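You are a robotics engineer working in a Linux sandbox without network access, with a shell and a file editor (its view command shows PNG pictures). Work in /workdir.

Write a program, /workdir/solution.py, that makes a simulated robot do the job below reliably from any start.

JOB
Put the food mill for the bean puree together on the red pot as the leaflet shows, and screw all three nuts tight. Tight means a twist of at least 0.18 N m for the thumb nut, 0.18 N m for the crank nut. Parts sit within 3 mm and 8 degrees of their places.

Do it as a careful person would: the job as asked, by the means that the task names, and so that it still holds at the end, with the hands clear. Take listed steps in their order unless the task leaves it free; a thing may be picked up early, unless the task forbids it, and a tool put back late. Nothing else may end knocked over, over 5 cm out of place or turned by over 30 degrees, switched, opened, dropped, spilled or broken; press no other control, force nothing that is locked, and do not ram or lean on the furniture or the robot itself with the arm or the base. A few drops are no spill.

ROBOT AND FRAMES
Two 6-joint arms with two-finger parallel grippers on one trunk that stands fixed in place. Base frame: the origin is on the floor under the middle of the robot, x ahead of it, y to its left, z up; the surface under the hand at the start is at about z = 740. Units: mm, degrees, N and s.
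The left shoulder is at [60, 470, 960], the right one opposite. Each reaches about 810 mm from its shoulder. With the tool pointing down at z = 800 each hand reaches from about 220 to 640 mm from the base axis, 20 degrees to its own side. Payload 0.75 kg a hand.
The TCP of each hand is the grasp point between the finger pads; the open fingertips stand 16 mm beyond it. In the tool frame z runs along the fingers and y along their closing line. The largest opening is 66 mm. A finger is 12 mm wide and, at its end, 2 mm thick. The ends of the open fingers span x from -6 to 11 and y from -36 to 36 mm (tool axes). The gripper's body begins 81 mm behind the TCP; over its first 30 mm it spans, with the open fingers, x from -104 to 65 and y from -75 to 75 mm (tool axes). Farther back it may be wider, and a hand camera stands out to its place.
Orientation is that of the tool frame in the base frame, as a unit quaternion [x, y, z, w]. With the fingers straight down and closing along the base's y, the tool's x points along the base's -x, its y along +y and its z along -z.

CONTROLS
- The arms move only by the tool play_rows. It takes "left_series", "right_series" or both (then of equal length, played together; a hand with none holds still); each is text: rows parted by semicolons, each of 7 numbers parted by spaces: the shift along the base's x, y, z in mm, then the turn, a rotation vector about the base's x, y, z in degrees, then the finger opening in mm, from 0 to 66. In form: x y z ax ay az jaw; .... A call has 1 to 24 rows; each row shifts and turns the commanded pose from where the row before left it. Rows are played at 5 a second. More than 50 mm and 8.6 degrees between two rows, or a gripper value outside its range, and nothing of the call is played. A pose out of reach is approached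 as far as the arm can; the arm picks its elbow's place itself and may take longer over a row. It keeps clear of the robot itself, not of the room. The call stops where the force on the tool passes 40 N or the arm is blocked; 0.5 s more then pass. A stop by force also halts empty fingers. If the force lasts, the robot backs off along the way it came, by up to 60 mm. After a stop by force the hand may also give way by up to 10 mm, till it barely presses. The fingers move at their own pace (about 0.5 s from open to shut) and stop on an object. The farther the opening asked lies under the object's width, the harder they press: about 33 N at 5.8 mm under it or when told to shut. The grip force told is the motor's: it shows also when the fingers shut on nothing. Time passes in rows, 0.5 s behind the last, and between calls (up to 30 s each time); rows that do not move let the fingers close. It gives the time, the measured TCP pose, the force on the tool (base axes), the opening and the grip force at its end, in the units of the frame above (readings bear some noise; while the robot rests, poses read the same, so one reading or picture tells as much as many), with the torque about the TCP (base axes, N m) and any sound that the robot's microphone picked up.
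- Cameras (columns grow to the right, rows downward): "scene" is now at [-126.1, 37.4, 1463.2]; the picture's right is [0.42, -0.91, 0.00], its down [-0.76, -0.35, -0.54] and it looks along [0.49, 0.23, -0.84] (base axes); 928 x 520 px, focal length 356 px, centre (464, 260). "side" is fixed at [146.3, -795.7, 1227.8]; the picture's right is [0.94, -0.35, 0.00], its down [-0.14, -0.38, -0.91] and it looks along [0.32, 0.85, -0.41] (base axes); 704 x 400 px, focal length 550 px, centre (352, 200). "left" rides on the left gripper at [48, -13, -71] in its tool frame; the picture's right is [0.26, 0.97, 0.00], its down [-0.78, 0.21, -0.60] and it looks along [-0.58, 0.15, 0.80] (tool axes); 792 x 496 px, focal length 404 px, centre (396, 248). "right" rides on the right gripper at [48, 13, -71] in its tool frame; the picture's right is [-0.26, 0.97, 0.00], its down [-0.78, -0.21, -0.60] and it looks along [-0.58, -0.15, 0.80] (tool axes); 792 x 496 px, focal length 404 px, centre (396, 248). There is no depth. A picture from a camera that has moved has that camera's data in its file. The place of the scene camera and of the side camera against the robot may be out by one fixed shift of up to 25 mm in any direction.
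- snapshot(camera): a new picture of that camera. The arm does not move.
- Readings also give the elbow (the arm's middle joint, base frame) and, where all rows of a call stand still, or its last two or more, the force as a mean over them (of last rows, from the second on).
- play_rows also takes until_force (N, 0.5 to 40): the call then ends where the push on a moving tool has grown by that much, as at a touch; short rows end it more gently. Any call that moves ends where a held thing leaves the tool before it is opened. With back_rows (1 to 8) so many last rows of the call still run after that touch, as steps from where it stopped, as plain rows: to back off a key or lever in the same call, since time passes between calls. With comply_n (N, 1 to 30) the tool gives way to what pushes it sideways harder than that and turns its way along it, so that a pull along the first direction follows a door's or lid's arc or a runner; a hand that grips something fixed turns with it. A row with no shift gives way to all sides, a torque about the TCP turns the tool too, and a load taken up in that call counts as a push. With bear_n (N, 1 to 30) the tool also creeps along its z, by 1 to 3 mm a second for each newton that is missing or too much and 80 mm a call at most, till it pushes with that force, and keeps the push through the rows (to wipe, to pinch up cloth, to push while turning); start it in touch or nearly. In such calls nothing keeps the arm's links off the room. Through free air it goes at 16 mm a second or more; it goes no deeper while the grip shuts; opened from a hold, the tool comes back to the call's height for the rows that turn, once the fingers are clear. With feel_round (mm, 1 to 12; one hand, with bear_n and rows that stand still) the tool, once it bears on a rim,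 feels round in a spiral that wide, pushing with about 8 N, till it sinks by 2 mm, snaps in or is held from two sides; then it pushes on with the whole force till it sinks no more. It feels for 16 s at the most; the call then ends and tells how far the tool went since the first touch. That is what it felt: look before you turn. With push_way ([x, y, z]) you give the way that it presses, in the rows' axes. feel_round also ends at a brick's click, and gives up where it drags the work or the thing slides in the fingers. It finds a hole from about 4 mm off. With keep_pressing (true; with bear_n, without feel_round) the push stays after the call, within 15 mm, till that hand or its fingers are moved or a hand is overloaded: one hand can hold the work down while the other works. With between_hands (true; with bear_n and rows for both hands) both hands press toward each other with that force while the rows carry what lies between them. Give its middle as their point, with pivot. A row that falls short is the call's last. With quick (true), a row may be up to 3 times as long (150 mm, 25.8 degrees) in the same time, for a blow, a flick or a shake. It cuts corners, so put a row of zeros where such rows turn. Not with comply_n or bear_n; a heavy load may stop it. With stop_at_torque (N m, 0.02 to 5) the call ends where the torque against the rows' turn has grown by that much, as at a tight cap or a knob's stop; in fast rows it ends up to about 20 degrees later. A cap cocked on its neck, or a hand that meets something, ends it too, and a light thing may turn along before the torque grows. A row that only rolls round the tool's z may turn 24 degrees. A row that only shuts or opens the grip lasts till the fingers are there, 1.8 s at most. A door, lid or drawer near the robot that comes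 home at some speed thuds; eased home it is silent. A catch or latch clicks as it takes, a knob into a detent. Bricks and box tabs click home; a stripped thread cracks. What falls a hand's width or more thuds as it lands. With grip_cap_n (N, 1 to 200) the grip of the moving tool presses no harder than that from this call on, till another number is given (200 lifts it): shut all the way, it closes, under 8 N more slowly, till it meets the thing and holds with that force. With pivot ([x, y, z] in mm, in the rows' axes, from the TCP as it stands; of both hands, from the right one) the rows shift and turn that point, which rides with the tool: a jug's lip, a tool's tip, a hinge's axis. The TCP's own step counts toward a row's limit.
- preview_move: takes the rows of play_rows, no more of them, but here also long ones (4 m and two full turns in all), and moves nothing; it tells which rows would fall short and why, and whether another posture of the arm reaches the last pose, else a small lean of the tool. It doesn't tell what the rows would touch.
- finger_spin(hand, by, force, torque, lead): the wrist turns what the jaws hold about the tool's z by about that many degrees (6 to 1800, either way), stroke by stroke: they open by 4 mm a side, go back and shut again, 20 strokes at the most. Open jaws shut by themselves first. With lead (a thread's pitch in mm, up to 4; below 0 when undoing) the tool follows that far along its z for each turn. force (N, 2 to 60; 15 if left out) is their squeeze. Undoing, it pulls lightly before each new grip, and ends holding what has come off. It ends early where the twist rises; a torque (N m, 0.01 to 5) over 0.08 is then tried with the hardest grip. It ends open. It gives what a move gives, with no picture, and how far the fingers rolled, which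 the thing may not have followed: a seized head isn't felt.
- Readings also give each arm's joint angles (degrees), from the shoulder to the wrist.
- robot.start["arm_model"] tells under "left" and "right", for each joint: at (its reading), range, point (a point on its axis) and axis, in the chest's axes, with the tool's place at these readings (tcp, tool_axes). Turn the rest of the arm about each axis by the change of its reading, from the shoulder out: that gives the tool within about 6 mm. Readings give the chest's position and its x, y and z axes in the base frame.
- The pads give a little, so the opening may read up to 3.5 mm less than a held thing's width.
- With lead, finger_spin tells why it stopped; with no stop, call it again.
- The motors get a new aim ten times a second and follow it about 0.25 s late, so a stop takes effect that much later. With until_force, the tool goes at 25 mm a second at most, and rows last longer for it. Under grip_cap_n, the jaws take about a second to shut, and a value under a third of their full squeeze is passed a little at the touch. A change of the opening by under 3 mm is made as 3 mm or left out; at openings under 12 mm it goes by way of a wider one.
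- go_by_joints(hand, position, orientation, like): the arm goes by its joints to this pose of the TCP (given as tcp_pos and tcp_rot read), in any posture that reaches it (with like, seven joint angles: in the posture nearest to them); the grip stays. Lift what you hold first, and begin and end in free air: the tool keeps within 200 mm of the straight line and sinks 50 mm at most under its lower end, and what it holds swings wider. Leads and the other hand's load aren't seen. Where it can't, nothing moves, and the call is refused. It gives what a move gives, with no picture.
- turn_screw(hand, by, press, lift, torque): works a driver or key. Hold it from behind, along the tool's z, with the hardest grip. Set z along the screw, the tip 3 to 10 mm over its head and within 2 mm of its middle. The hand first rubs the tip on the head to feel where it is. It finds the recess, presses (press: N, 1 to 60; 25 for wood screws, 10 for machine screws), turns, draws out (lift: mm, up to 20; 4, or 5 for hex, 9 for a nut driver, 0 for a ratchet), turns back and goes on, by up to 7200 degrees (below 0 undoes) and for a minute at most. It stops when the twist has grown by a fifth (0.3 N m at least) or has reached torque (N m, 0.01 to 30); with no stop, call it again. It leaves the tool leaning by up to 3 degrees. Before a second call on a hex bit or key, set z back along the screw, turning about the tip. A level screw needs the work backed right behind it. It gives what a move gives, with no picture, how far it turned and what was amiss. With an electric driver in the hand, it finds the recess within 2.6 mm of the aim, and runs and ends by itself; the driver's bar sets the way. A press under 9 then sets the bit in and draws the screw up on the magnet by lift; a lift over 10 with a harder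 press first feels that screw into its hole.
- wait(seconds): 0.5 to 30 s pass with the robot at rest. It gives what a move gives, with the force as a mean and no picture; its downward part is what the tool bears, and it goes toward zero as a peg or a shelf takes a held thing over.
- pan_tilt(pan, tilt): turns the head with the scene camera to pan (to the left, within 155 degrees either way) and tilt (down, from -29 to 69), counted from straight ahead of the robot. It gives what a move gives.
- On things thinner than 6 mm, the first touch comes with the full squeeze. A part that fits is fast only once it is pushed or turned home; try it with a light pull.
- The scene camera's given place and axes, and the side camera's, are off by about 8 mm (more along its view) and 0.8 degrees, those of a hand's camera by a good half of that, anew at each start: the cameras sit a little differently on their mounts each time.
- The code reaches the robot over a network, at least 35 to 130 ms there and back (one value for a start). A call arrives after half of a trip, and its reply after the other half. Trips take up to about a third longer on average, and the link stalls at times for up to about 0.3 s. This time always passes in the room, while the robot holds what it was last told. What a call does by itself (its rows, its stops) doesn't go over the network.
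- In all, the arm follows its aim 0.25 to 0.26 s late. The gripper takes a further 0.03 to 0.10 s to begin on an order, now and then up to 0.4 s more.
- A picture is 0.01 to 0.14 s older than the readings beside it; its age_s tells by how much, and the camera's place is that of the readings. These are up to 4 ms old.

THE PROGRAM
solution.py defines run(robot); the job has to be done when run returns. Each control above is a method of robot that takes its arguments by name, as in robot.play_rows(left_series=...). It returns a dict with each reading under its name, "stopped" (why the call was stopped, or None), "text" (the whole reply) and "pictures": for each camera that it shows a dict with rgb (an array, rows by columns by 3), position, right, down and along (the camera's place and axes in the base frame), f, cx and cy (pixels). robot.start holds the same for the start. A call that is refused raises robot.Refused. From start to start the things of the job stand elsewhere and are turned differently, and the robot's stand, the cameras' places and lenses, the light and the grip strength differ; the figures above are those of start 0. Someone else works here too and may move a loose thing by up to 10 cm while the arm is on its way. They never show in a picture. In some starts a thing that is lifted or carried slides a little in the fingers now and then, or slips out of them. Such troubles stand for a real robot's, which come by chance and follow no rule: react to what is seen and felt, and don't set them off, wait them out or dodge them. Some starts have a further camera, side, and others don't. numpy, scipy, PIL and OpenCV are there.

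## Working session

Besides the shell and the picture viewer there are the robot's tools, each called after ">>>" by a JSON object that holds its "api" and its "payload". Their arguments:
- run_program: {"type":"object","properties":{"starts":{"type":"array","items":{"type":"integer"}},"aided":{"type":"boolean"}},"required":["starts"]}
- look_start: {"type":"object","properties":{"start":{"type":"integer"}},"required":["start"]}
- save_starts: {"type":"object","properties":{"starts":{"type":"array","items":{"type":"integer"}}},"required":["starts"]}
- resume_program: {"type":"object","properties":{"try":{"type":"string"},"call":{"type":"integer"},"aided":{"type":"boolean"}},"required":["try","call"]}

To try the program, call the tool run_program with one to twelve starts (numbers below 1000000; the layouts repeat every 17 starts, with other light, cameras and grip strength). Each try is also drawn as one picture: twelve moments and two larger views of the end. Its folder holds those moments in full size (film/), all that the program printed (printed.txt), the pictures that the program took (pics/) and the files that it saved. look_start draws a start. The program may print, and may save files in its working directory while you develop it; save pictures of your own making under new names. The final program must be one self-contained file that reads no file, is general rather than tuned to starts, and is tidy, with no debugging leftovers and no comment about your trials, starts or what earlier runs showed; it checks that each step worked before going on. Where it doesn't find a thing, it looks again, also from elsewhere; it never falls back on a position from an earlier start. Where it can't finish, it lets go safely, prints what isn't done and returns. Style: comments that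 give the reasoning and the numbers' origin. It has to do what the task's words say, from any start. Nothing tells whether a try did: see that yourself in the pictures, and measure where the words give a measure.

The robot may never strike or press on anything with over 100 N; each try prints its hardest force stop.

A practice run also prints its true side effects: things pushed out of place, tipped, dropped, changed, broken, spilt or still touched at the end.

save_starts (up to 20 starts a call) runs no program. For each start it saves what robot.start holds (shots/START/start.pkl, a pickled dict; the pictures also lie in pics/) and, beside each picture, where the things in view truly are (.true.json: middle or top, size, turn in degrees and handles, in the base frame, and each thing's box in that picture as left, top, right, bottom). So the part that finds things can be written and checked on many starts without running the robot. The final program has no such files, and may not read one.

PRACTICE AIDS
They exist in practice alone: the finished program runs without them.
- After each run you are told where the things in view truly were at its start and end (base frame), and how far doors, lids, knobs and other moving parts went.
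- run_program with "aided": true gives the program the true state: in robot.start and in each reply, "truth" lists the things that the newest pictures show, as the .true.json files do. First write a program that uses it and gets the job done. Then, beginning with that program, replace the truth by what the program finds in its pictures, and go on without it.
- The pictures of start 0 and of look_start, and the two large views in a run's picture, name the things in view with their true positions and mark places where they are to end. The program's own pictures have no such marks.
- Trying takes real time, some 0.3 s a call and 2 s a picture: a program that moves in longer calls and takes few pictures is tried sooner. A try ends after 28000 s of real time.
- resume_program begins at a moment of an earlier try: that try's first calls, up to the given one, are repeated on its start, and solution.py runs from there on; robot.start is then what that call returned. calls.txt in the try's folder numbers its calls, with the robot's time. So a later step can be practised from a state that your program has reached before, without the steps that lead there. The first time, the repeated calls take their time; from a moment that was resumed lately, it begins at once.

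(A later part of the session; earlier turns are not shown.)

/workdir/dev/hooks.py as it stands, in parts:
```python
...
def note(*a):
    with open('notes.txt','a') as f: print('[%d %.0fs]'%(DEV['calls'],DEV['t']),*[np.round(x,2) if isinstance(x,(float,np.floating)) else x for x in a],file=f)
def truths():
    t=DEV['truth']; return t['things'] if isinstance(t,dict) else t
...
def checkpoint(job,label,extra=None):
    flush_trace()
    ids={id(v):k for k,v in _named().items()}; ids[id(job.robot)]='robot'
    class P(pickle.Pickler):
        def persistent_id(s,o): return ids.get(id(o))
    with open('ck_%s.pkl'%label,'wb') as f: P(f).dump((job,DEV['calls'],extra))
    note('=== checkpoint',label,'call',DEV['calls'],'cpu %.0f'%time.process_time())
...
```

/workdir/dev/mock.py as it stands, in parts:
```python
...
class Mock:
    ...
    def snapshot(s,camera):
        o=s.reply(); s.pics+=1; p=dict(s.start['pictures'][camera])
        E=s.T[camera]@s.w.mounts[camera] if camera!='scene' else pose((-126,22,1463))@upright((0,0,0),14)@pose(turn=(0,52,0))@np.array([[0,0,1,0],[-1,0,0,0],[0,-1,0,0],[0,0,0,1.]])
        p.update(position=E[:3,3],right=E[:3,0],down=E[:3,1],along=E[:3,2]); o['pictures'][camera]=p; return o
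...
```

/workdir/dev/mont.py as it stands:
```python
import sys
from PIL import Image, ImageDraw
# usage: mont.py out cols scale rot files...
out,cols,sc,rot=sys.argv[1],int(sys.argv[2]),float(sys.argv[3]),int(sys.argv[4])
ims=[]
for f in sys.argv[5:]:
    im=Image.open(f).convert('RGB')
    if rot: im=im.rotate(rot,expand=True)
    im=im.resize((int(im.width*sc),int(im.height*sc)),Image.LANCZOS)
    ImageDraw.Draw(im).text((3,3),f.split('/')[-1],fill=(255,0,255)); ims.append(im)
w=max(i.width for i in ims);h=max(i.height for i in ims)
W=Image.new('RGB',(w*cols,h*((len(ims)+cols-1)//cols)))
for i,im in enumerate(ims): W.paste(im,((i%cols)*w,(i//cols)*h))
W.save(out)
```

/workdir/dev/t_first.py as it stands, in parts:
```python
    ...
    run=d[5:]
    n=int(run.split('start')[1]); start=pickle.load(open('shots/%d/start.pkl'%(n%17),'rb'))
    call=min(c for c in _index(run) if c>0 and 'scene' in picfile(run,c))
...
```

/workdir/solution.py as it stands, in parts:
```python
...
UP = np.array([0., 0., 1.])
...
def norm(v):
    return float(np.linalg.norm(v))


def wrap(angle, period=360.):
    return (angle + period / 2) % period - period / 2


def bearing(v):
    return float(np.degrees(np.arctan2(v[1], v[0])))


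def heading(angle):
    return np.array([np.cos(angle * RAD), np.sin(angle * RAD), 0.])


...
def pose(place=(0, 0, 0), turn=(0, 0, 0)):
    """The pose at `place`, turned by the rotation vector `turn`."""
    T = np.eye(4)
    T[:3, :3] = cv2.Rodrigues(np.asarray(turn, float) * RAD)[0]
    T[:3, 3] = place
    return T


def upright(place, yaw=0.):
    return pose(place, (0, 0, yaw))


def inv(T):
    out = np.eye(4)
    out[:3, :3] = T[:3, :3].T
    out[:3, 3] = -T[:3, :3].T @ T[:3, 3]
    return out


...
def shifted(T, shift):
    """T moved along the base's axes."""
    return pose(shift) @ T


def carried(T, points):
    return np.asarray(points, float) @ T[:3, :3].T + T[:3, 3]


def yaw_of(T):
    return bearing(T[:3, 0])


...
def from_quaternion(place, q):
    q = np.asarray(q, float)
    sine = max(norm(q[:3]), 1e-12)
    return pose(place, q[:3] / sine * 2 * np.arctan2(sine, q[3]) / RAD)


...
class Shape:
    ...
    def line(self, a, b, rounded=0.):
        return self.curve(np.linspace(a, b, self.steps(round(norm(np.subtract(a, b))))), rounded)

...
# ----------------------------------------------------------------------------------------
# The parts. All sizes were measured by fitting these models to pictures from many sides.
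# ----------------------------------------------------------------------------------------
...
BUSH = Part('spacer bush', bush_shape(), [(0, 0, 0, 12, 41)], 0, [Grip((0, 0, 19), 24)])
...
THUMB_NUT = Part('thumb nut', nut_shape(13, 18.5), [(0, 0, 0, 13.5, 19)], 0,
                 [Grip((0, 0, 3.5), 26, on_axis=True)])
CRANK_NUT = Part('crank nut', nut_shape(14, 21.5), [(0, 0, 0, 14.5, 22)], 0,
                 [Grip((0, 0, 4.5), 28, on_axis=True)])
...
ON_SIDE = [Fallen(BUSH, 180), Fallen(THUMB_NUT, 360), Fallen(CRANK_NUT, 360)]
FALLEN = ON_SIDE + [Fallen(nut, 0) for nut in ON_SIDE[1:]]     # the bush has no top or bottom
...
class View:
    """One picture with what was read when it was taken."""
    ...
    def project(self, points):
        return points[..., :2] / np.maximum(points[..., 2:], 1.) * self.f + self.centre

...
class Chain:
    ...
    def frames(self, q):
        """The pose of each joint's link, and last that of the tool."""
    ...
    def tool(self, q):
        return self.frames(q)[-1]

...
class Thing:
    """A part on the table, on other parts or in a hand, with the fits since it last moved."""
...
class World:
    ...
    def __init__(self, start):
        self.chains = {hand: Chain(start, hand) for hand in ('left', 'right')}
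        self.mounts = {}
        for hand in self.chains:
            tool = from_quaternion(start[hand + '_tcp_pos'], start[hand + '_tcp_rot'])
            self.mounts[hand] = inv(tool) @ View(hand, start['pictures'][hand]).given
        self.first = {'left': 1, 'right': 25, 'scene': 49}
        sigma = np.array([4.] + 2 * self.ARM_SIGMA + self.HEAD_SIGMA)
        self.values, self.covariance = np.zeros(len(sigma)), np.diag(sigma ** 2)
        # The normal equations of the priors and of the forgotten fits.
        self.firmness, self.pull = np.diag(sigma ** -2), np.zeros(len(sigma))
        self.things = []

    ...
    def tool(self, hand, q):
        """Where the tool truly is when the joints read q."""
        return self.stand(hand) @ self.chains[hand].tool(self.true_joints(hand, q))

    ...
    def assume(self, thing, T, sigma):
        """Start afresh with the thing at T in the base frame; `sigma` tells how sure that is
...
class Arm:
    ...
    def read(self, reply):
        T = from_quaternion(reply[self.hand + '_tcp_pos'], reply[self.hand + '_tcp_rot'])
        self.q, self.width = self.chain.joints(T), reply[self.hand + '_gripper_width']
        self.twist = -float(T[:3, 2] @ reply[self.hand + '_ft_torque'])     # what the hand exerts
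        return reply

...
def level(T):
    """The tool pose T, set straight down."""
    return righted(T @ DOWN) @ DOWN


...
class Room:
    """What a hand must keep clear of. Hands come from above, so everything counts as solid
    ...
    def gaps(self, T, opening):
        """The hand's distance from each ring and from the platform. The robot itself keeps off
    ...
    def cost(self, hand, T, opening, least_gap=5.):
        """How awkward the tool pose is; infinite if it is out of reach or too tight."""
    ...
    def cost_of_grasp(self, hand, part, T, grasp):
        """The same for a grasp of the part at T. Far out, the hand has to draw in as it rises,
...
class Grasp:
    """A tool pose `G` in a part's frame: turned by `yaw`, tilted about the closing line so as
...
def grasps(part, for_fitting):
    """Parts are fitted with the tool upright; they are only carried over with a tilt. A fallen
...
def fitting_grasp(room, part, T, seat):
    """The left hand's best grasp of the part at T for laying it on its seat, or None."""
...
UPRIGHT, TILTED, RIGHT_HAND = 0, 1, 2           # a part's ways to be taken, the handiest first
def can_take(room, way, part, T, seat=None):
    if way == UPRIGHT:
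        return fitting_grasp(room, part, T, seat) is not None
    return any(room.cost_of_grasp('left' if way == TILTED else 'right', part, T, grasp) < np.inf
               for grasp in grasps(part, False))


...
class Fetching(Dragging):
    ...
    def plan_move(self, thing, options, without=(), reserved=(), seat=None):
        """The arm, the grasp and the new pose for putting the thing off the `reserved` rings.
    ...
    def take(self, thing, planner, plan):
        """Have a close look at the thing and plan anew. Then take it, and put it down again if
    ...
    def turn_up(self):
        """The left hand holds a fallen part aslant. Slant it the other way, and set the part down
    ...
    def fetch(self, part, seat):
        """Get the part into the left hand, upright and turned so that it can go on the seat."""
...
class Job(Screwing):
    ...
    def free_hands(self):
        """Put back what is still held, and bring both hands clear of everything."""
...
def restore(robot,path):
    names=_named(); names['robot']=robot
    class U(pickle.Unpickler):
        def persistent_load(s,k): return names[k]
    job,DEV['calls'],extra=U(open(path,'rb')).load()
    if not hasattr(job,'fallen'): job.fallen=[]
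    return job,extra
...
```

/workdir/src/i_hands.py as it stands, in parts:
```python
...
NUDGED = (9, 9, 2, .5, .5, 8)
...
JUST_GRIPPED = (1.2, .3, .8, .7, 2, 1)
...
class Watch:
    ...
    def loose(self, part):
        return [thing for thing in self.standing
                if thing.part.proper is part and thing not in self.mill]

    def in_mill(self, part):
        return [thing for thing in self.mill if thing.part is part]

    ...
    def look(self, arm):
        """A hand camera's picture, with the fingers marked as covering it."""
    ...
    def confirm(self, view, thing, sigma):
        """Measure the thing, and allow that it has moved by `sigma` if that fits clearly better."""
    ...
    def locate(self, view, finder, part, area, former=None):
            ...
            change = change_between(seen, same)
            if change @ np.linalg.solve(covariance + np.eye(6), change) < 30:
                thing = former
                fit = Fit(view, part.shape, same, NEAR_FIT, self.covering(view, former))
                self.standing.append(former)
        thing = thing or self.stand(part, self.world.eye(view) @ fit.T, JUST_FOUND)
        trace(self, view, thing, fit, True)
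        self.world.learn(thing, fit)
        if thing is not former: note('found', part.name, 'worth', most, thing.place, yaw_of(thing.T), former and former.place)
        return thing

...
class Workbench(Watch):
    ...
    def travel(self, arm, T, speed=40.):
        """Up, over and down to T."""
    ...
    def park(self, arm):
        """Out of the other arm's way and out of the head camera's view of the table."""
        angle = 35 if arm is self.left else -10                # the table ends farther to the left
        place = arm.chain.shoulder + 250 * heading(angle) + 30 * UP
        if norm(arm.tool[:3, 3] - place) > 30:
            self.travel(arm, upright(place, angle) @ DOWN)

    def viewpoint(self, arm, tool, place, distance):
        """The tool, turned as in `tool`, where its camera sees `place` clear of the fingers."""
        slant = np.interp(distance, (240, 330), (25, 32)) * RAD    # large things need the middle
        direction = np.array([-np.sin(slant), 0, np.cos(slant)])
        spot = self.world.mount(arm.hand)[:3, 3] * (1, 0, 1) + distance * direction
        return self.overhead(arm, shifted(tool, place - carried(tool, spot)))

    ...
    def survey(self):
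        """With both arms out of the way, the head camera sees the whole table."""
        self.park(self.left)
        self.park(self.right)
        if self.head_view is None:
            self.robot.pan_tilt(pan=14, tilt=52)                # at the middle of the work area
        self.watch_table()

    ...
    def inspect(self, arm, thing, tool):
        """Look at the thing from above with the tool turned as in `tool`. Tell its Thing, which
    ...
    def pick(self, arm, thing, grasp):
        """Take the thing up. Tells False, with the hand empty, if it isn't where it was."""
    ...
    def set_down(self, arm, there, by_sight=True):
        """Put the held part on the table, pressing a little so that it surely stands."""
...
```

```bash
cd /workdir; cat > dev/t_tip.py <<'EOF'


def small(): return [(t['name'],t['centre'],t['tilt'],t['yaw']) for t in truths() if t['name'] in ('thumb nut','crank nut','spacer bush')]
def tip(job,thing,rng,twice):
    """knock the upright part over on purpose, to have something to practise on"""
    arm,part=job.left,thing.part
    for _ in range(3):
        room=job.room(thing)
        gs=[Grasp(part.grips[0],y,t) for y in range(0,360,15) for t in (35,-35)]
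        cs=[room.cost_of_grasp('left',part,thing.T,g) for g in gs]
        if min(cs)<np.inf: break
        planner=lambda t: job.plan_move(t,[(job.left,UPRIGHT),(job.right,UPRIGHT)])
        plan=planner(thing)
        if not plan: return note('cannot tip',part.name)
        job.take(thing,planner,plan); thing=job.standing[-1]
        if thing.part is not part: return
    else: return
    g=gs[int(np.argmin(cs))]
    thing=job.inspect(arm,thing,thing.T@Grasp(g.grip,g.yaw,0).G)
    if not thing or not job.pick(arm,thing,g): return
    held=job.held['left']; form=[f for f in ON_SIDE if f.proper is part][0]
    w,l=part.grips[0].width,part.height
    T=held.T@upright((0,0,0),bearing(-held.T[2]))@pose(UP*l/2)@pose(turn=(0,70,0))@pose(-UP*(heading(70)@(l,w,0))/2)
    room=job.room(spare=3.); done=False
    spots=job.spots(room,form,job.taken_from,arm,UPRIGHT)[:400]
    for i in rng.permutation(len(spots)):
        there=upright(spots[i][1],rng.uniform(0,360))
        if room.cost('left',there@inv(T),46)<20 and (not twice or can_take(room,UPRIGHT,form,there)): break
    job.held['left']=job.world.assume(Thing(form,'left'),T,JUST_GRIPPED)     # top is truly toward -x
    job.set_down(arm,there,by_sight=False)
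    thing=job.standing[-1]
    job.travel(arm,job.viewpoint(arm,level(arm.tool),thing.place,240)); v=job.look(arm)
    note('tipped',part.name,there[:2,3],'top toward',wrap(yaw_of(there)+180),small())
    if twice and part is not BUSH:
        g=fitting_grasp(job.room(thing),form,thing.T,None)
        if job.confirm(v,thing,NUDGED) and g and job.pick(arm,thing,g):
            job.turn_up(); thing=job.standing[-1]
            job.travel(arm,job.viewpoint(arm,level(arm.tool),thing.place,240)); job.look(arm)
            note('tipped twice',small())
    return thing
def main(robot):
    job=Job(robot); job.survey()
    seed=int(robot.start['left_tcp_pos'][0]*10); rng=np.random.default_rng(seed)
    things=job.loose(THUMB_NUT)+job.loose(CRANK_NUT)+job.loose(BUSH)
    things.sort(key=lambda t:norm(t.place-job.left.chain.shoulder))
    twice={THUMB_NUT:True,CRANK_NUT:bool(seed%2),BUSH:False}
    for thing in things:
        try:
            if thing in job.standing: tip(job,thing,rng,twice[thing.part])
            twice[THUMB_NUT]&=thing.part is not THUMB_NUT
        except (Trouble,robot.Refused) as e:
            note('TROUBLE',e); job.free_hands()
    job.park(job.left); job.park(job.right); robot.snapshot(camera='scene')
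    note('STATE',small())
    job.standing=[t for t in job.standing if t.part.proper not in (THUMB_NUT,CRANK_NUT,BUSH)]
    checkpoint(job,'tipped')
    recover(job,robot)
def recover(job,robot):
    job.fallen=FALLEN
    for part in (BUSH,THUMB_NUT,THUMB_NUT,CRANK_NUT):
        try:
            job.fetch(part,None)
            job.set_down(job.left,job.taken_from); t=job.standing[-1]
            if part is THUMB_NUT and not job.in_mill(THUMB_NUT): job.mill.append(t)
            job.survey(); note('FETCHED',part.name,small())
        except (Trouble,robot.Refused) as e:
            note('TROUBLE',e); job.free_hands()
    job.mill=[]; job.free_hands()
EOF
sed -i "s/note('found', part.name, 'worth'/note('found', part.name, part.period, 'worth'/" src/i_hands.py
python build.py dev/hooks.py dev/t_tip.py; python - <<'EOF'
exec(open('/workdir/solution.py').read())
for f in FALLEN: print(f.name,f.period,f.height,f.bodies.tolist(),f.on_edge[:3,3].round(1),len(grasps(f,True)),[ (g.yaw,g.tilt) for g in grasps(f,True)][:4])
EOF
```

```text
fallen spacer bush 180 24.0 [[-12.299999999999999, 0.0, 0.0, 13.0, 24.0], [12.299999999999999, 0.0, 0.0, 13.0, 24.0]] [-22.   0.   4.] 4 [(0, 35.0), (0, -35.0), (180, 35.0), (180, -35.0)]
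fallen thumb nut 360 26.0 [[-5.7, 0.0, 0.0, 14.0, 26.0], [5.7, 0.0, 0.0, 14.0, 26.0]] [-12.6   0.    8.4] 2 [(0, -35.0), (180, 35.0)]
fallen crank nut 360 28.0 [[-6.6, 0.0, 0.0, 15.0, 28.0], [6.6, 0.0, 0.0, 15.0, 28.0]] [-14.2   0.    8.8] 2 [(0, -35.0), (180, 35.0)]
fallen thumb nut 0 19.0 [[0.0, 0.0, 0.0, 13.5, 19.0]] [-14.5   0.    4.2] 48 [(0, 35.0), (0, -35.0), (15, 35.0), (15, -35.0)]
fallen crank nut 0 22.0 [[0.0, 0.0, 0.0, 14.5, 22.0]] [-15.9   0.    5.2] 48 [(0, 35.0), (0, -35.0), (15, 35.0), (15, -35.0)]
```

>>> {"api": "run_program", "payload": {"starts": [68,69], "aided": true}}

```text
start 68: the program ran to its end; ended at 708 s after 354 calls; force stops 0; side effects: none; picture: runs/032_start68/film.png
truly, at the start (base frame, mm): enamel pot middle [450.0, 134.0, 782.0], turned -87.0 degrees; mill bowl middle [434.0, 474.0, 790.0], turned -88.0 degrees; sieve disc middle [629.0, -232.0, 749.0], turned 69.0 degrees; mill paddle middle [357.0, -111.0, 792.0], turned 3.0 degrees; spacer bush middle [266.0, 57.0, 761.0], turned -135.0 degrees; bridge bar middle [231.0, 336.0, 745.0], turned -96.0 degrees; crank middle [347.0, -234.0, 763.0], turned -164.0 degrees; thumb nut middle [276.0, 127.0, 749.0], turned -32.0 degrees; thumb nut middle [259.0, -61.0, 749.0], turned 122.0 degrees; crank nut middle [463.0, -113.0, 751.0], turned -59.0 degrees; leaflet middle [739.0, 77.0, 873.0], turned -92.0 degrees
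truly, at the end (base frame, mm): enamel pot middle [450.0, 134.0, 782.0], turned -87.0 degrees; mill bowl middle [476.0, 551.0, 790.0], turned -94.0 degrees; sieve disc middle [629.0, -232.0, 749.0], turned 69.0 degrees; mill paddle middle [350.0, -27.0, 792.0], turned -2.0 degrees; spacer bush middle [537.0, 286.0, 761.0], turned -45.0 degrees; bridge bar middle [231.0, 336.0, 745.0], turned -96.0 degrees; crank middle [347.0, -234.0, 763.0], turned -164.0 degrees; thumb nut middle [437.0, 698.0, 749.0], turned 137.0 degrees; thumb nut middle [502.0, 630.0, 753.0], turned -108.0 degrees; crank nut middle [282.0, 695.0, 751.0], turned -164.0 degrees; rice pan middle [312.0, -614.0, 761.0], turned -90.0 degrees; bean pan middle [510.0, -598.0, 761.0], turned -90.0 degrees; pan rack middle [330.0, -804.0, 796.0], turned -90.0 degrees; small inner pot middle [560.0, -804.0, 810.0], turned -90.0 degrees

start 69: the program ran to its end; ended at 720 s after 361 calls; force stops 1, the hardest at 40 N; side effects: none; picture: runs/032_start69/film.png
truly, at the start (base frame, mm): enamel pot middle [386.0, 275.0, 782.0], turned -92.0 degrees; mill bowl middle [500.0, 660.0, 790.0], turned -94.0 degrees; sieve disc middle [647.0, -141.0, 749.0], turned -116.0 degrees; mill paddle middle [380.0, 93.0, 792.0], turned -81.0 degrees; spacer bush middle [418.0, -7.0, 761.0], turned 57.0 degrees; bridge bar middle [298.0, 515.0, 745.0], turned 57.0 degrees; crank middle [242.0, 109.0, 763.0], turned 97.0 degrees; thumb nut middle [256.0, 3.0, 749.0], turned 168.0 degrees; thumb nut middle [404.0, -86.0, 749.0], turned -4.0 degrees; crank nut middle [524.0, -145.0, 751.0], turned -169.0 degrees; leaflet middle [693.0, 178.0, 873.0], turned -80.0 degrees
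truly, at the end (base frame, mm): enamel pot middle [386.0, 275.0, 782.0], turned -92.0 degrees; mill bowl middle [500.0, 660.0, 790.0], turned -94.0 degrees; sieve disc middle [647.0, -141.0, 749.0], turned -116.0 degrees; mill paddle middle [380.0, 93.0, 792.0], turned -81.0 degrees; spacer bush middle [236.0, 695.0, 761.0], turned -127.0 degrees; bridge bar middle [298.0, 515.0, 745.0], turned 57.0 degrees; crank middle [242.0, 109.0, 763.0], turned 97.0 degrees; thumb nut middle [327.0, 742.0, 749.0], turned -103.0 degrees; thumb nut middle [376.0, -95.0, 749.0], turned -32.0 degrees; crank nut middle [420.0, 469.0, 751.0], turned -171.0 degrees; rice pan middle [312.0, -464.0, 761.0], turned -90.0 degrees; pan rack middle [330.0, -654.0, 796.0], turned -90.0 degrees; bean pan middle [510.0, -448.0, 761.0], turned -90.0 degrees; small inner pot middle [560.0, -654.0, 810.0], turned -90.0 degrees
```

```bash
cd /workdir; for s in 68 69; do grep -v -E "in hand was|gripped|set down" runs/032_start$s/notes.txt | sed -e "s/'thumb nut'/TN/g; s/'crank nut'/CN/g; s/'spacer bush'/BU/g; s/\.0\b//g" | cut -c1-230; echo; done
```

```text
[4 10s] found pot 180 worth 0.23 [436.32 137.39 740.44] 93.56 None
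[4 10s] found leaflet 360 worth 0.51 [723.7   80.93 740.32] -92.68 None
[4 10s] found mill bowl 180 worth 0.2 [420.43 476.04 740.27] 93.96 None
[4 10s] found paddle 360 worth 0.34 [ 345.44 -107.09  740.3 ] -0.41 None
[4 10s] found sieve disc 0 worth 0.5 [ 616.31 -225.54  740.33] -0.01 None
[4 10s] found bridge bar 180 worth 0.35 [221.02 337.91 740.39] 83.99 None
[4 10s] found crank 360 worth 0.44 [ 367.69 -220.07  740.42] -163.19 None
[4 10s] found spacer bush 0 worth 0.2 [255.94  58.9  740.44] 0 None
[4 10s] found crank nut 0 worth 0.36 [ 453.28 -107.71  740.45] 0 None
[4 10s] found thumb nut 0 worth 0.65 [266.12 128.6  740.46] 0 None
[4 10s] found thumb nut 0 worth 0.62 [249.37 -57.81 740.44] 0 None
[6 38s] plan thumb nut ('left', 0, 0, 0, array([310., 318.]))
[48 117s] tipped thumb nut [436. 696.] top toward -168.64 [(BU, [266, 57, 761], 0, -135), (TN, [437, 695, 753], 88, -77), (TN, [259, -61, 749], 0, 122), (CN, [463, -113, 751], 0, -59)]
[52 126s]   moved fallen thumb nut 0.69 0.87 [-0.6  -0.08 -5.48 -0.23  0.91  0.13]
[59 137s] turn up fallen thumb nut 360 [436.   696.   740.65] -90 4.24
[67 156s] tipped twice [(BU, [266, 57, 761], 0, -135), (TN, [437, 698, 749], 180, 137), (TN, [259, -61, 749], 0, 122), (CN, [463, -113, 751], 0, -59)]
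[89 197s] tipped spacer bush [520. 262.] top toward 60.17 [(BU, [518, 257, 751], 90, 152), (TN, [437, 698, 749], 180, 137), (TN, [259, -61, 749], 0, 122), (CN, [463, -113, 751], 0, -59)]
[114 244s] tipped thumb nut [492. 626.] top toward -19.54 [(BU, [518, 257, 751], 90, 152), (TN, [437, 698, 749], 180, 137), (TN, [502, 630, 753], 90, -108), (CN, [463, -113, 751], 0, -59)]
[117 252s] plan crank nut ('right', 15, 0, 0, array([310.,  10.]))
[145 307s]   moved crank nut 0.62 0.86 [-1.53  0.2   8.36 -0.55 -0.08 -0.  ]
[162 340s] tipped crank nut [366. 710.] top toward 82.9 [(BU, [518, 257, 751], 90, 152), (TN, [437, 698, 749], 180, 137), (TN, [502, 630, 753], 90, -108), (CN, [367, 709, 754], 90, -4)]
[164 343s] STATE [(BU, [518, 257, 751], 90, 152), (TN, [437, 698, 749], 180, 137), (TN, [502, 630, 753], 90, -108), (CN, [367, 709, 754], 90, -4)]
[164 343s] === checkpoint tipped call 164 cpu 39
[165 343s] doubt paddle 0.03 [ 350.11 -109.49  740.31]
[165 343s] found paddle 360 worth 0.35 [343.26 -26.72 740.3 ] -1.59 [ 350.13 -109.49  740.31]
[165 343s] found fallen spacer bush 180 worth 0.22 [509.13 253.95 740.29] 117.9 None
[165 343s] found fallen crank nut 360 worth 0.4 [365.   706.97 740.29] -95.91 None
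[165 343s] found thumb nut 0 worth 0.62 [435.63 700.57 740.29] 0.01 None
[165 343s] found fallen thumb nut 360 worth 0.18 [196.09 657.18 740.29] -88.39 None
[165 343s] blocker mill bowl
[167 367s] plan mill bowl ('left', 270, 0, 0, array([473., 550.]))
[188 406s] found fallen spacer bush 180 worth 0.31 [512.91 256.12 740.28] 61.32 [510.11 253.91 740.23]
[188 406s] plan fallen spacer bush ('left', 0, -35, 0, False)
[199 426s] turn up fallen spacer bush 180 [520.   276.   740.16] -120 4
[212 457s] plan spacer bush ('left', 90, 0, 0, False)
[231 489s] FETCHED spacer bush [(BU, [537, 286, 761], 0, -45), (TN, [437, 698, 749], 180, 137), (TN, [502, 630, 753], 90, -108), (CN, [367, 709, 754], 90, -4)]
[232 489s] TROUBLE no way is found to take up the fallen thumb nut
[237 495s] TROUBLE no way is found to take up the fallen thumb nut
[244 504s] plan fallen crank nut ('left', 180, 0, 0, array([338., 696.]))
[268 547s] plan fallen crank nut ('left', 0, -35, 0, False)
[278 563s] turn up fallen crank nut 360 [338.  696.  740.3] -90 4.42
[289 588s] found fallen crank nut 0 worth 0.4 [339.22 697.14 740.31] -0 [341.35 700.38 740.79]
[289 588s] plan fallen crank nut ('left', 60, -35, 0, False)
[299 604s]   moved fallen crank nut 0.53 0.67 [ 0.11  0.96  0.31  2.78 -0.22  0.26]
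[299 604s] turn up fallen crank nut 0 [296.   682.   740.31] -90 4.5
[311 633s] plan fallen crank nut ('left', 180, 35, 0, False)
[322 651s] turn up fallen crank nut 360 [282.   696.   740.18] -120 0.38
[332 673s] plan crank nut ('left', 120, 0, 0, False)
[350 703s] FETCHED crank nut [(BU, [537, 286, 761], 0, -45), (TN, [437, 698, 749], 180, 137), (TN, [502, 630, 753], 90, -108), (CN, [282, 695, 751], 0, -164)]
[354 708s] end cpu 90

[4 9s] found pot 180 worth 0.32 [397.85 274.56 740.43] 87.85 None
[4 9s] found leaflet 360 worth 0.42 [697.6  178.78 740.5 ] -80.73 None
[4 9s] found mill bowl 180 worth 0.24 [510.65 664.47 740.57] 85.83 None
[4 9s] found paddle 360 worth 0.38 [388.64  97.78 740.61] -80.61 None
[4 9s] found sieve disc 0 worth 0.4 [ 653.79 -136.04  740.74] -0.04 None
[4 9s] found bridge bar 180 worth 0.63 [310.09 518.06 740.81] 57.16 None
[4 9s] found crank 360 worth 0.5 [256.64  80.45 740.88] 97.46 None
[4 9s] found spacer bush 0 worth 0.29 [426.34  -3.12 740.9 ] 0 None
[4 9s] found crank nut 0 worth 0.44 [ 532.09 -138.89  740.88] 0 None
[4 9s] found thumb nut 0 worth 0.58 [266.44   7.36 740.86] 0 None
[4 9s] found thumb nut 0 worth 0.52 [414.06 -81.65 740.84] 0 None
[32 86s] tipped thumb nut [310. 710.] top toward 75.64 [(BU, [418, -7, 761], 0, 57), (TN, [311, 710, 753], 90, -15), (TN, [404, -86, 749], 0, -4), (CN, [524, -145, 751], 0, -169)]
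[42 102s] turn up fallen thumb nut 360 [310.   710.   743.54] -120 0.44
[50 120s] tipped twice [(BU, [418, -7, 761], 0, 57), (TN, [311, 703, 749], 180, -104), (TN, [404, -86, 749], 0, -4), (CN, [524, -145, 751], 0, -169)]
[73 165s] tipped spacer bush [268. 598.] top toward 76.73 [(BU, [270, 588, 751], 90, 168), (TN, [311, 703, 749], 180, -104), (TN, [404, -86, 749], 0, -4), (CN, [524, -145, 751], 0, -169)]
[91 200s] STOPPED stopped in row 9 (left hand): the force on the tool passed its limit at 40 N (the readings are from after the stop); the commanded pose is now the measured one
[91 200s] TROUBLE the left arm was stopped: stopped in row 9 (left hand): the force on the tool passed its limit at 40 N (the readings are from after the stop); the commanded pose is now the measured one
[108 239s] plan crank nut ('right', 30, 0, 0, array([310., -18.]))
[154 328s] tipped crank nut [422. 458.] top toward -19.78 [(BU, [270, 588, 751], 90, 168), (TN, [311, 703, 749], 180, -104), (TN, [376, -95, 749], 180, -32), (CN, [422, 455, 754], 90, -111)]
[166 348s]   moved fallen crank nut 0.74 0.8 [-0.69  0.22  0.2   0.29  3.35  1.6 ]
[166 348s] turn up fallen crank nut 360 [422.   472.   740.57] 150 12.31
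[174 366s] tipped twice [(BU, [270, 588, 751], 90, 168), (TN, [311, 703, 749], 180, -104), (TN, [376, -95, 749], 180, -32), (CN, [422, 468, 751], 180, -73)]
[176 370s] STATE [(BU, [270, 588, 751], 90, 168), (TN, [311, 703, 749], 180, -104), (TN, [376, -95, 749], 180, -32), (CN, [422, 468, 751], 180, -73)]
[176 370s] === checkpoint tipped call 176 cpu 34
[177 370s] found fallen spacer bush 180 worth 0.41 [272.05 586.68 740.58] 77.63 None
[177 370s] found fallen crank nut 360 worth 0.44 [405.14 456.3  740.57] -145.56 None
[177 370s] found fallen thumb nut 360 worth 0.67 [375.58 -91.89 740.57] 178.44 None
[177 370s] found fallen thumb nut 360 worth 0.64 [309.01 697.63 740.56] -123.13 None
[179 388s] plan fallen spacer bush ('left', 180, 35, 0, False)
[190 405s] turn up fallen spacer bush 180 [226. 696. 740.] 180 1.08
[201 431s] plan spacer bush ('left', 0, 0, 0, False)
[221 466s] FETCHED spacer bush [(BU, [236, 695, 761], 0, -127), (TN, [311, 703, 749], 180, -104), (TN, [376, -95, 749], 180, -32), (CN, [422, 468, 751], 180, -73)]
[224 471s] plan fallen thumb nut ('left', 180, 0, 0, array([324., 738.]))
[227 477s]   moved fallen thumb nut 0.45 0.52 [ 3.6   0.08  2.41  0.01  0.03 -0.47]
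[236 490s]   moved fallen thumb nut 0.58 0.69 [-2.18  0.19 -2.92 -0.28 -2.13  3.13]
[247 511s] plan fallen thumb nut ('left', 180, 35, 0, False)
[259 530s] TROUBLE the fallen thumb nut is not seen in the fingers
[272 552s] found thumb nut 0 worth 0.43 [328.42 744.03 740.22] 0 [324.26 739.03 739.78]
[272 552s] plan thumb nut ('left', 45, 0, 0, False)
[275 558s]   moved thumb nut 0.67 0.76 [-1.05 -1.03  2.81 -0.5  -0.34  0.01]
[290 583s] FETCHED thumb nut [(BU, [236, 695, 761], 0, -127), (TN, [327, 742, 749], 180, -103), (TN, [376, -95, 749], 180, -32), (CN, [422, 468, 751], 180, -73)]
[294 593s] found fallen crank nut 0 worth 0.34 [422.86 470.82 740.26] 0 [404.04 458.41 740.24]
[294 593s] plan fallen crank nut ('left', 330, 35, 0, False)
[306 615s] turn up fallen crank nut 0 [422.   472.   740.17] 150 7.93
[317 641s] plan fallen crank nut ('left', 180, 35, 0, False)
[329 660s] turn up fallen crank nut 360 [422.   472.   740.15] 150 12
[339 684s] plan crank nut ('left', 165, 0, 0, False)
[357 715s] FETCHED crank nut [(BU, [236, 695, 761], 0, -127), (TN, [327, 742, 749], 180, -103), (TN, [376, -95, 749], 180, -32), (CN, [420, 469, 751], 0, -171)]
[361 720s] end cpu 76
```

```bash
cd /workdir; sed -n '80,96p' runs/032_start69/calls.txt | cut -c1-150; awk '$1>=78 && $1<=92' runs/032_start69/replies.txt | cut -c1-150;  grep -E "^\[(7[4-9]|8[0-9]|9[0-5]) " runs/032_start69/notes.txt | cut -c1-200; ls runs/032_start69/fit_00[78]*.jpg;  python dev/mont.py /tmp/a.png 3 0.33 0 runs/032_start69/fit_00{7[5-9],8[0-9]}*.jpg runs/032_start69/fit_0{224,247,259,272}.jpg 2>&1 | tail -1
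```

```text
80 180.7 s play_rows
81 180.7 s snapshot
82 182.6 s play_rows
83 184.5 s play_rows
84 186.3 s play_rows
85 187.3 s play_rows
86 190.1 s play_rows
87 190.1 s snapshot
88 191.6 s play_rows
89 197.0 s play_rows
90 198.0 s play_rows
91 200.3 s play_rows
92 201.3 s play_rows
93 203.3 s play_rows
94 208.8 s play_rows
95 210.0 s play_rows
96 212.6 s play_rows
79 play_rows 178.7 L 404.10 -78.90 779.20 57.30 52.70 0.00 67.60 5.00 25.00 -5.20 49.90 0.00 -2.30 1.80 2.60 0.10 0.08 0.03 R 304.00 -513.40 988.20 -9
80 play_rows 180.7 L 403.60 -76.10 764.90 57.20 54.10 0.00 67.60 4.50 24.20 -4.10 49.90 0.10 -4.30 5.70 2.70 0.10 0.02 -0.01 R 304.00 -513.40 988.20 -
82 play_rows 182.6 L 406.80 -79.40 763.60 57.20 54.60 0.00 67.70 4.40 22.00 -5.50 49.90 0.00 -1.70 2.70 3.20 0.03 0.01 0.01 R 304.00 -513.40 988.20 -9
83 play_rows 184.5 L 405.40 -78.00 760.80 57.20 54.80 0.00 67.60 4.90 22.40 -6.20 49.90 0.10 -4.50 5.10 2.20 -0.08 -0.03 0.02 R 304.00 -513.40 988.20 
84 play_rows 186.3 L 404.80 -80.50 761.70 57.20 54.80 0.00 67.60 6.50 21.90 -6.10 49.90 0.10 -1.20 -0.10 2.40 0.17 0.03 -0.03 R 304.00 -513.40 988.20 
85 play_rows 187.3 L 405.30 -80.50 761.90 57.20 54.80 0.00 67.70 6.00 21.70 -5.70 24.90 28.30 -1.30 -0.10 1.80 -0.02 -0.06 0.01 R 304.00 -513.40 988.2
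86 play_rows 190.1 L 405.80 -81.20 888.40 57.20 42.80 0.00 64.40 3.50 37.10 -2.90 24.90 28.40 0.60 -2.10 -4.20 -0.07 -0.06 0.05 R 304.00 -513.40 988.2
88 play_rows 191.6 L 405.40 -80.90 901.20 57.20 42.00 0.00 63.50 3.50 38.90 -2.90 24.90 28.00 0.60 -0.90 -4.60 -0.10 0.00 -0.03 R 304.00 -513.40 988.2
89 play_rows 197.0 L 384.00 518.40 889.10 10.60 9.20 0.00 120.50 -36.40 65.00 -55.20 24.90 27.90 6.50 -0.70 -3.00 -0.13 -0.14 0.07 R 304.00 -513.40 98
90 play_rows 198.0 L 377.50 525.60 888.80 10.00 8.80 0.00 121.60 -37.30 65.30 -55.70 24.90 28.10 5.40 -1.60 -3.60 -0.04 -0.12 0.06 R 304.00 -513.40 98
91 play_rows 200.3 L 384.30 531.70 796.10 9.30 23.10 0.00 124.60 -46.90 51.00 -41.40 24.90 27.60 1.30 0.20 -0.90 -0.09 -0.04 -0.10 R 303.90 -513.40 98
92 play_rows 201.3 L 384.10 531.70 796.10 9.30 23.10 0.00 124.60 -46.90 51.10 -41.30 24.90 28.60 0.80 0.50 1.20 -0.32 0.00 -0.09 R 304.00 -513.40 988.
[85 187s] gripped thumb nut 24.9 [-1.48 -0.    0.85]
[87 190s]   in hand was [-1.73  3.   21.4 ] [ 18.3  -31.7   58.05]
[91 200s] STOPPED stopped in row 9 (left hand): the force on the tool passed its limit at 40 N (the readings are from after the stop); the commanded pose is now the measured one
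[91 200s] TROUBLE the left arm was stopped: stopped in row 9 (left hand): the force on the tool passed its limit at 40 N (the readings are from after the stop); the commanded pose is now the measured 
runs/032_start69/fit_0075.jpg
runs/032_start69/fit_0078.jpg
runs/032_start69/fit_0081.jpg
runs/032_start69/fit_0087.jpg
```

```bash
cd /workdir; cat > /tmp/t.py <<'EOF'
exec(open('/workdir/solution.py').read())
def note(*a): pass
class R: pass
job,_=restore(R(),'runs/032_start69/ck_tipped.pkl')
q=np.array([9.3,23.1,124.6,-46.9,51.0,-41.4]); T=job.world.tool('left',q); print(T)
for t in job.standing:
    r=Room(job.world,[t]); print(t.part.name,t.place,[r.gaps(shifted(T,UP*dz),25).min() for dz in (0,-20,-45)])
print([f[:3,3] for f in job.left.chain.frames(q)])
EOF
python /tmp/t.py; grep -E "^(8[7-9]|9[0-9]|10[0-9]) " runs/032_start69/truth.txt | grep -E "bowl|bar|pot" | head; cat runs/032_start69/printed.txt; ls runs/032_start69/film
```

```text
[[ -0.02   1.    -0.   388.55]
 [  0.81   0.01   0.59 532.59]
 [  0.59   0.01  -0.81 797.49]
 [  0.     0.     0.     1.  ]]
pot [388.18 275.08 740.56] [np.float64(30.80886443737552), np.float64(30.80886443737552), np.float64(30.80886443737552)]
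leaflet [691.85 179.47 740.61] [np.float64(114.36708369739267), np.float64(113.63594484505072), np.float64(113.63594484505072)]
mill bowl [500.12 660.89 740.55] [np.float64(51.386557068640336), np.float64(40.71047315310655), np.float64(23.85980711547058)]
paddle [382.37  95.32 740.57] [np.float64(128.44814211568598), np.float64(127.83384882796062), np.float64(127.10506342621379)]
sieve disc [ 649.36 -137.58  740.56] [np.float64(128.44814211568598), np.float64(127.83384882796062), np.float64(127.10506342621379)]
bridge bar [300.21 515.3  740.57] [np.float64(45.931873691110326), np.float64(34.16825143881095), np.float64(26.72615513887174)]
crank [248.22  77.81 740.59] [np.float64(128.44814211568598), np.float64(127.83384882796062), np.float64(127.10506342621379)]
[array([ 60., 470., 960.]), array([ 60., 470., 960.]), array([ 230.17,  442.13, 1212.55]), array([388.36, 416.23, 958.99]), array([388.36, 416.23, 958.99]), array([384.49, 531.71, 796.06])]
87 enamel pot [386.0, 275.0, 782.0] yaw -92.0 tilt 0 [740.0, 825.0]
87 mill bowl [500.0, 660.0, 790.0] yaw -94.0 tilt 0 [740.0, 840.0]
87 bridge bar [298.0, 515.0, 745.0] yaw 57.0 tilt 0 [740.0, 750.0]
88 enamel pot [386.0, 275.0, 782.0] yaw -92.0 tilt 0 [740.0, 825.0]
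88 mill bowl [500.0, 660.0, 790.0] yaw -94.0 tilt 0 [740.0, 840.0]
88 bridge bar [298.0, 515.0, 745.0] yaw 57.0 tilt 0 [740.0, 750.0]
89 enamel pot [386.0, 275.0, 782.0] yaw -92.0 tilt 0 [740.0, 825.0]
89 mill bowl [500.0, 660.0, 790.0] yaw -94.0 tilt 0 [740.0, 840.0]
89 bridge bar [298.0, 515.0, 745.0] yaw 57.0 tilt 0 [740.0, 750.0]
90 enamel pot [386.0, 275.0, 782.0] yaw -92.0 tilt 0 [740.0, 825.0]
00_0s.png
01_53s.png
02_86s.png
03_127s.png
04_181s.png
05_256s.png
06_355s.png
07_448s.png
08_548s.png
09_584s.png
10_669s.png
11_720s.png
```

```bash
cd /workdir; python - <<'EOF'
import cv2,glob,numpy as np
for f in sorted(glob.glob('/workdir/runs/032_start69/film/*.png')): print(f,cv2.imread(f).shape)
ims=[cv2.imread('/workdir/runs/032_start69/film/'+n) for n in ('02_86s.png','03_127s.png','04_181s.png','06_355s.png')]
ims=[cv2.resize(i,(900,int(900*i.shape[0]/i.shape[1]))) for i in ims]
cv2.imwrite('/tmp/a.png',np.vstack([np.hstack(ims[:2]),np.hstack(ims[2:])]))
EOF
```

```text
/workdir/runs/032_start69/film/00_0s.png (400, 640, 3)
/workdir/runs/032_start69/film/01_53s.png (400, 640, 3)
/workdir/runs/032_start69/film/02_86s.png (400, 640, 3)
/workdir/runs/032_start69/film/03_127s.png (400, 640, 3)
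/workdir/runs/032_start69/film/04_181s.png (400, 640, 3)
/workdir/runs/032_start69/film/05_256s.png (400, 640, 3)
/workdir/runs/032_start69/film/06_355s.png (400, 640, 3)
/workdir/runs/032_start69/film/07_448s.png (400, 640, 3)
/workdir/runs/032_start69/film/08_548s.png (400, 640, 3)
/workdir/runs/032_start69/film/09_584s.png (400, 640, 3)
/workdir/runs/032_start69/film/10_669s.png (400, 640, 3)
/workdir/runs/032_start69/film/11_720s.png (400, 640, 3)
```

View /tmp/a.png

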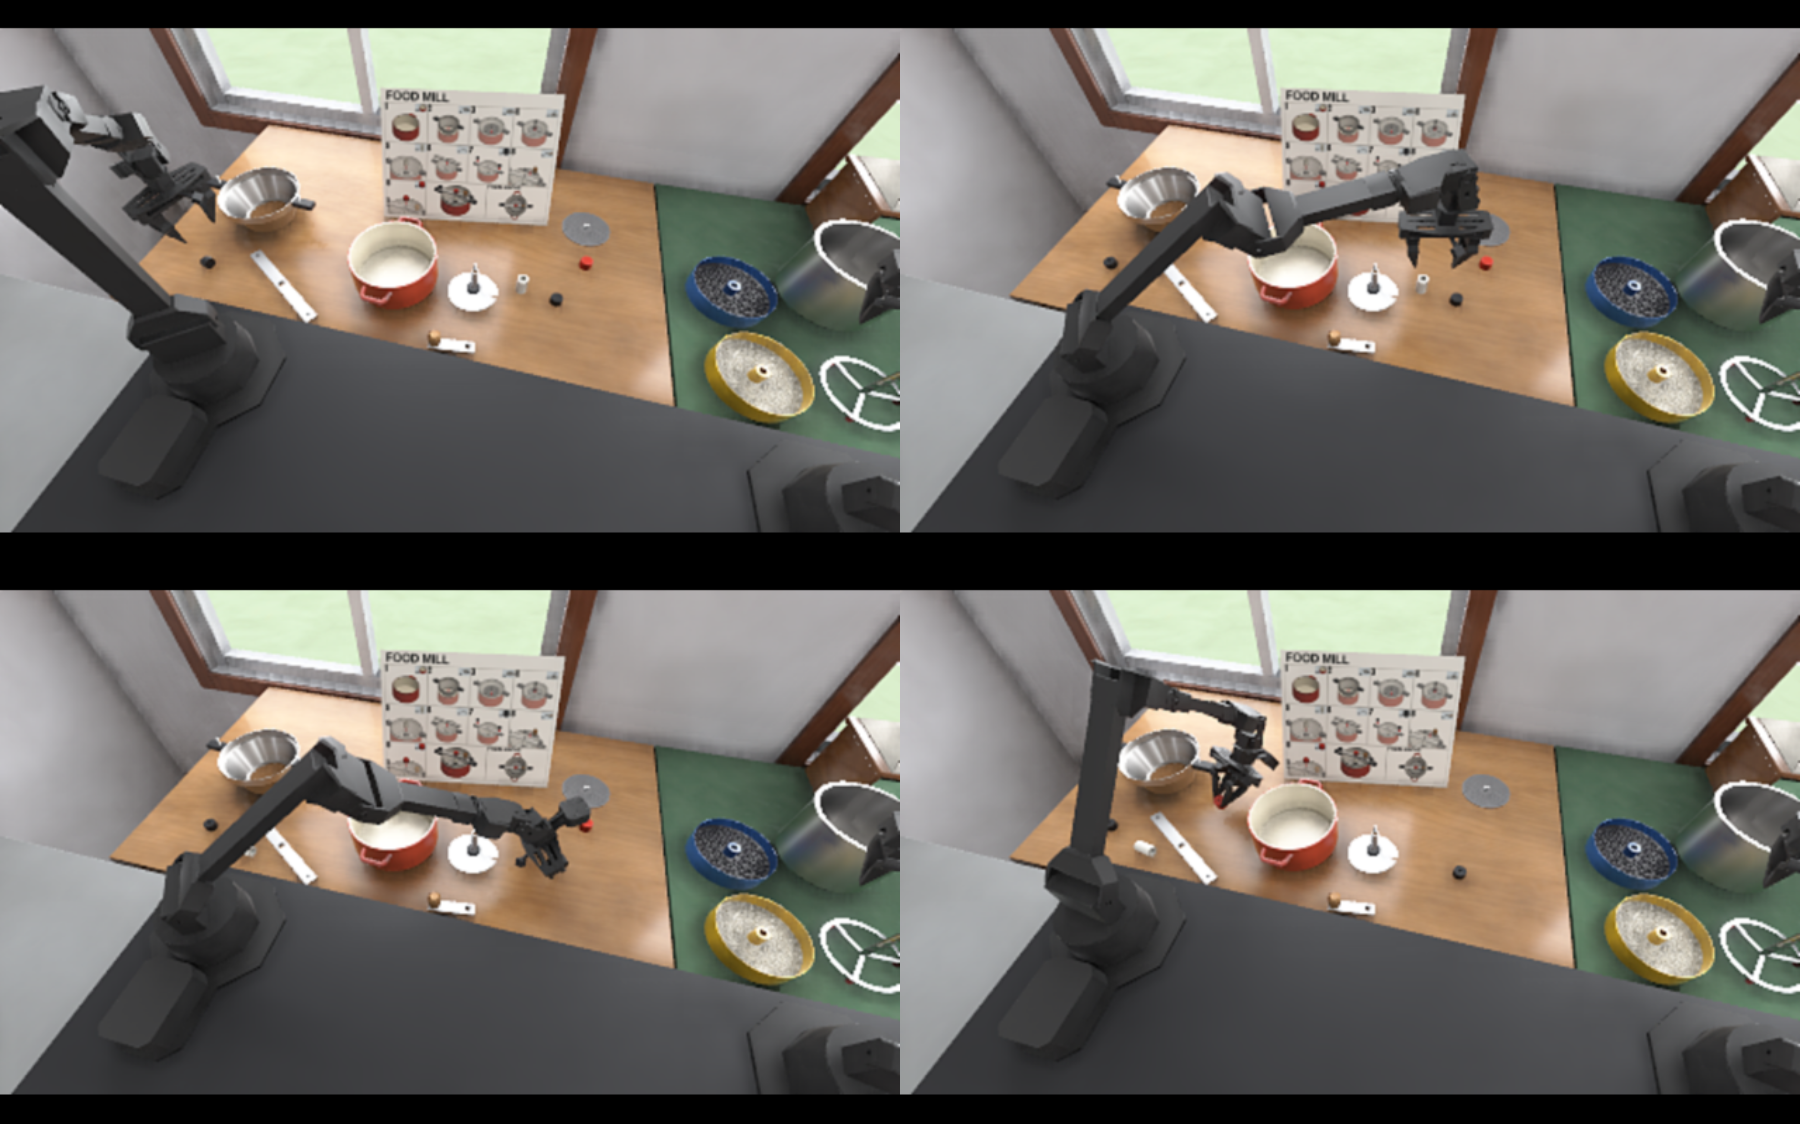

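```bash
cd /workdir; cat > /tmp/t.py <<'EOF'
exec(open('/workdir/solution.py').read())
import glob
ims=[]
for n in range(34):
    s=pickle.load(open('shots/%d/start.pkl'%n,'rb'))
    if 'side' not in s['pictures']: continue
    v=View('side',s['pictures']['side'])
    for hand in ('right',):
        T=from_quaternion(s[hand+'_tcp_pos'],s[hand+'_tcp_rot'])
        Z=4; im=cv2.resize(v.rgb[...,::-1],None,fx=Z,fy=Z,interpolation=cv2.INTER_CUBIC)
        im=(255*(im/255.)**.55).astype(np.uint8)
        pr=lambda P:((v.project(carried(inv(v.given)@T,P))+.5)*Z).astype(int)
        for x in range(-160,81,40):
            a,b=pr([(x,0,16),(x,0,-200)]); cv2.line(im,tuple(a),tuple(b),(0,255,0),1); cv2.putText(im,str(x),tuple(a),0,.5,(0,0,255),1)
        for z in (16,-40,-80,-120,-160,-200):
            a,b=pr([(-160,0,z),(80,0,z)]); cv2.line(im,tuple(a),tuple(b),(0,255,0),1); cv2.putText(im,str(z),tuple(a),0,.5,(255,0,0),1)
        c=pr([(-30,0,-90)])[0]; im=cv2.copyMakeBorder(im,500,500,500,500,0)
        ims.append(im[c[1]+100:c[1]+900,c[0]+50:c[0]+950]); print(n,(inv(T)@v.given)[:3,3])
    if len(ims)==2: break
cv2.imwrite('/tmp/a.png',np.hstack(ims))
EOF
python /tmp/t.py
```

```text
0 [ 170.89 -632.84 -157.57]
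1 [  65.29 1417.31 -234.19]
```

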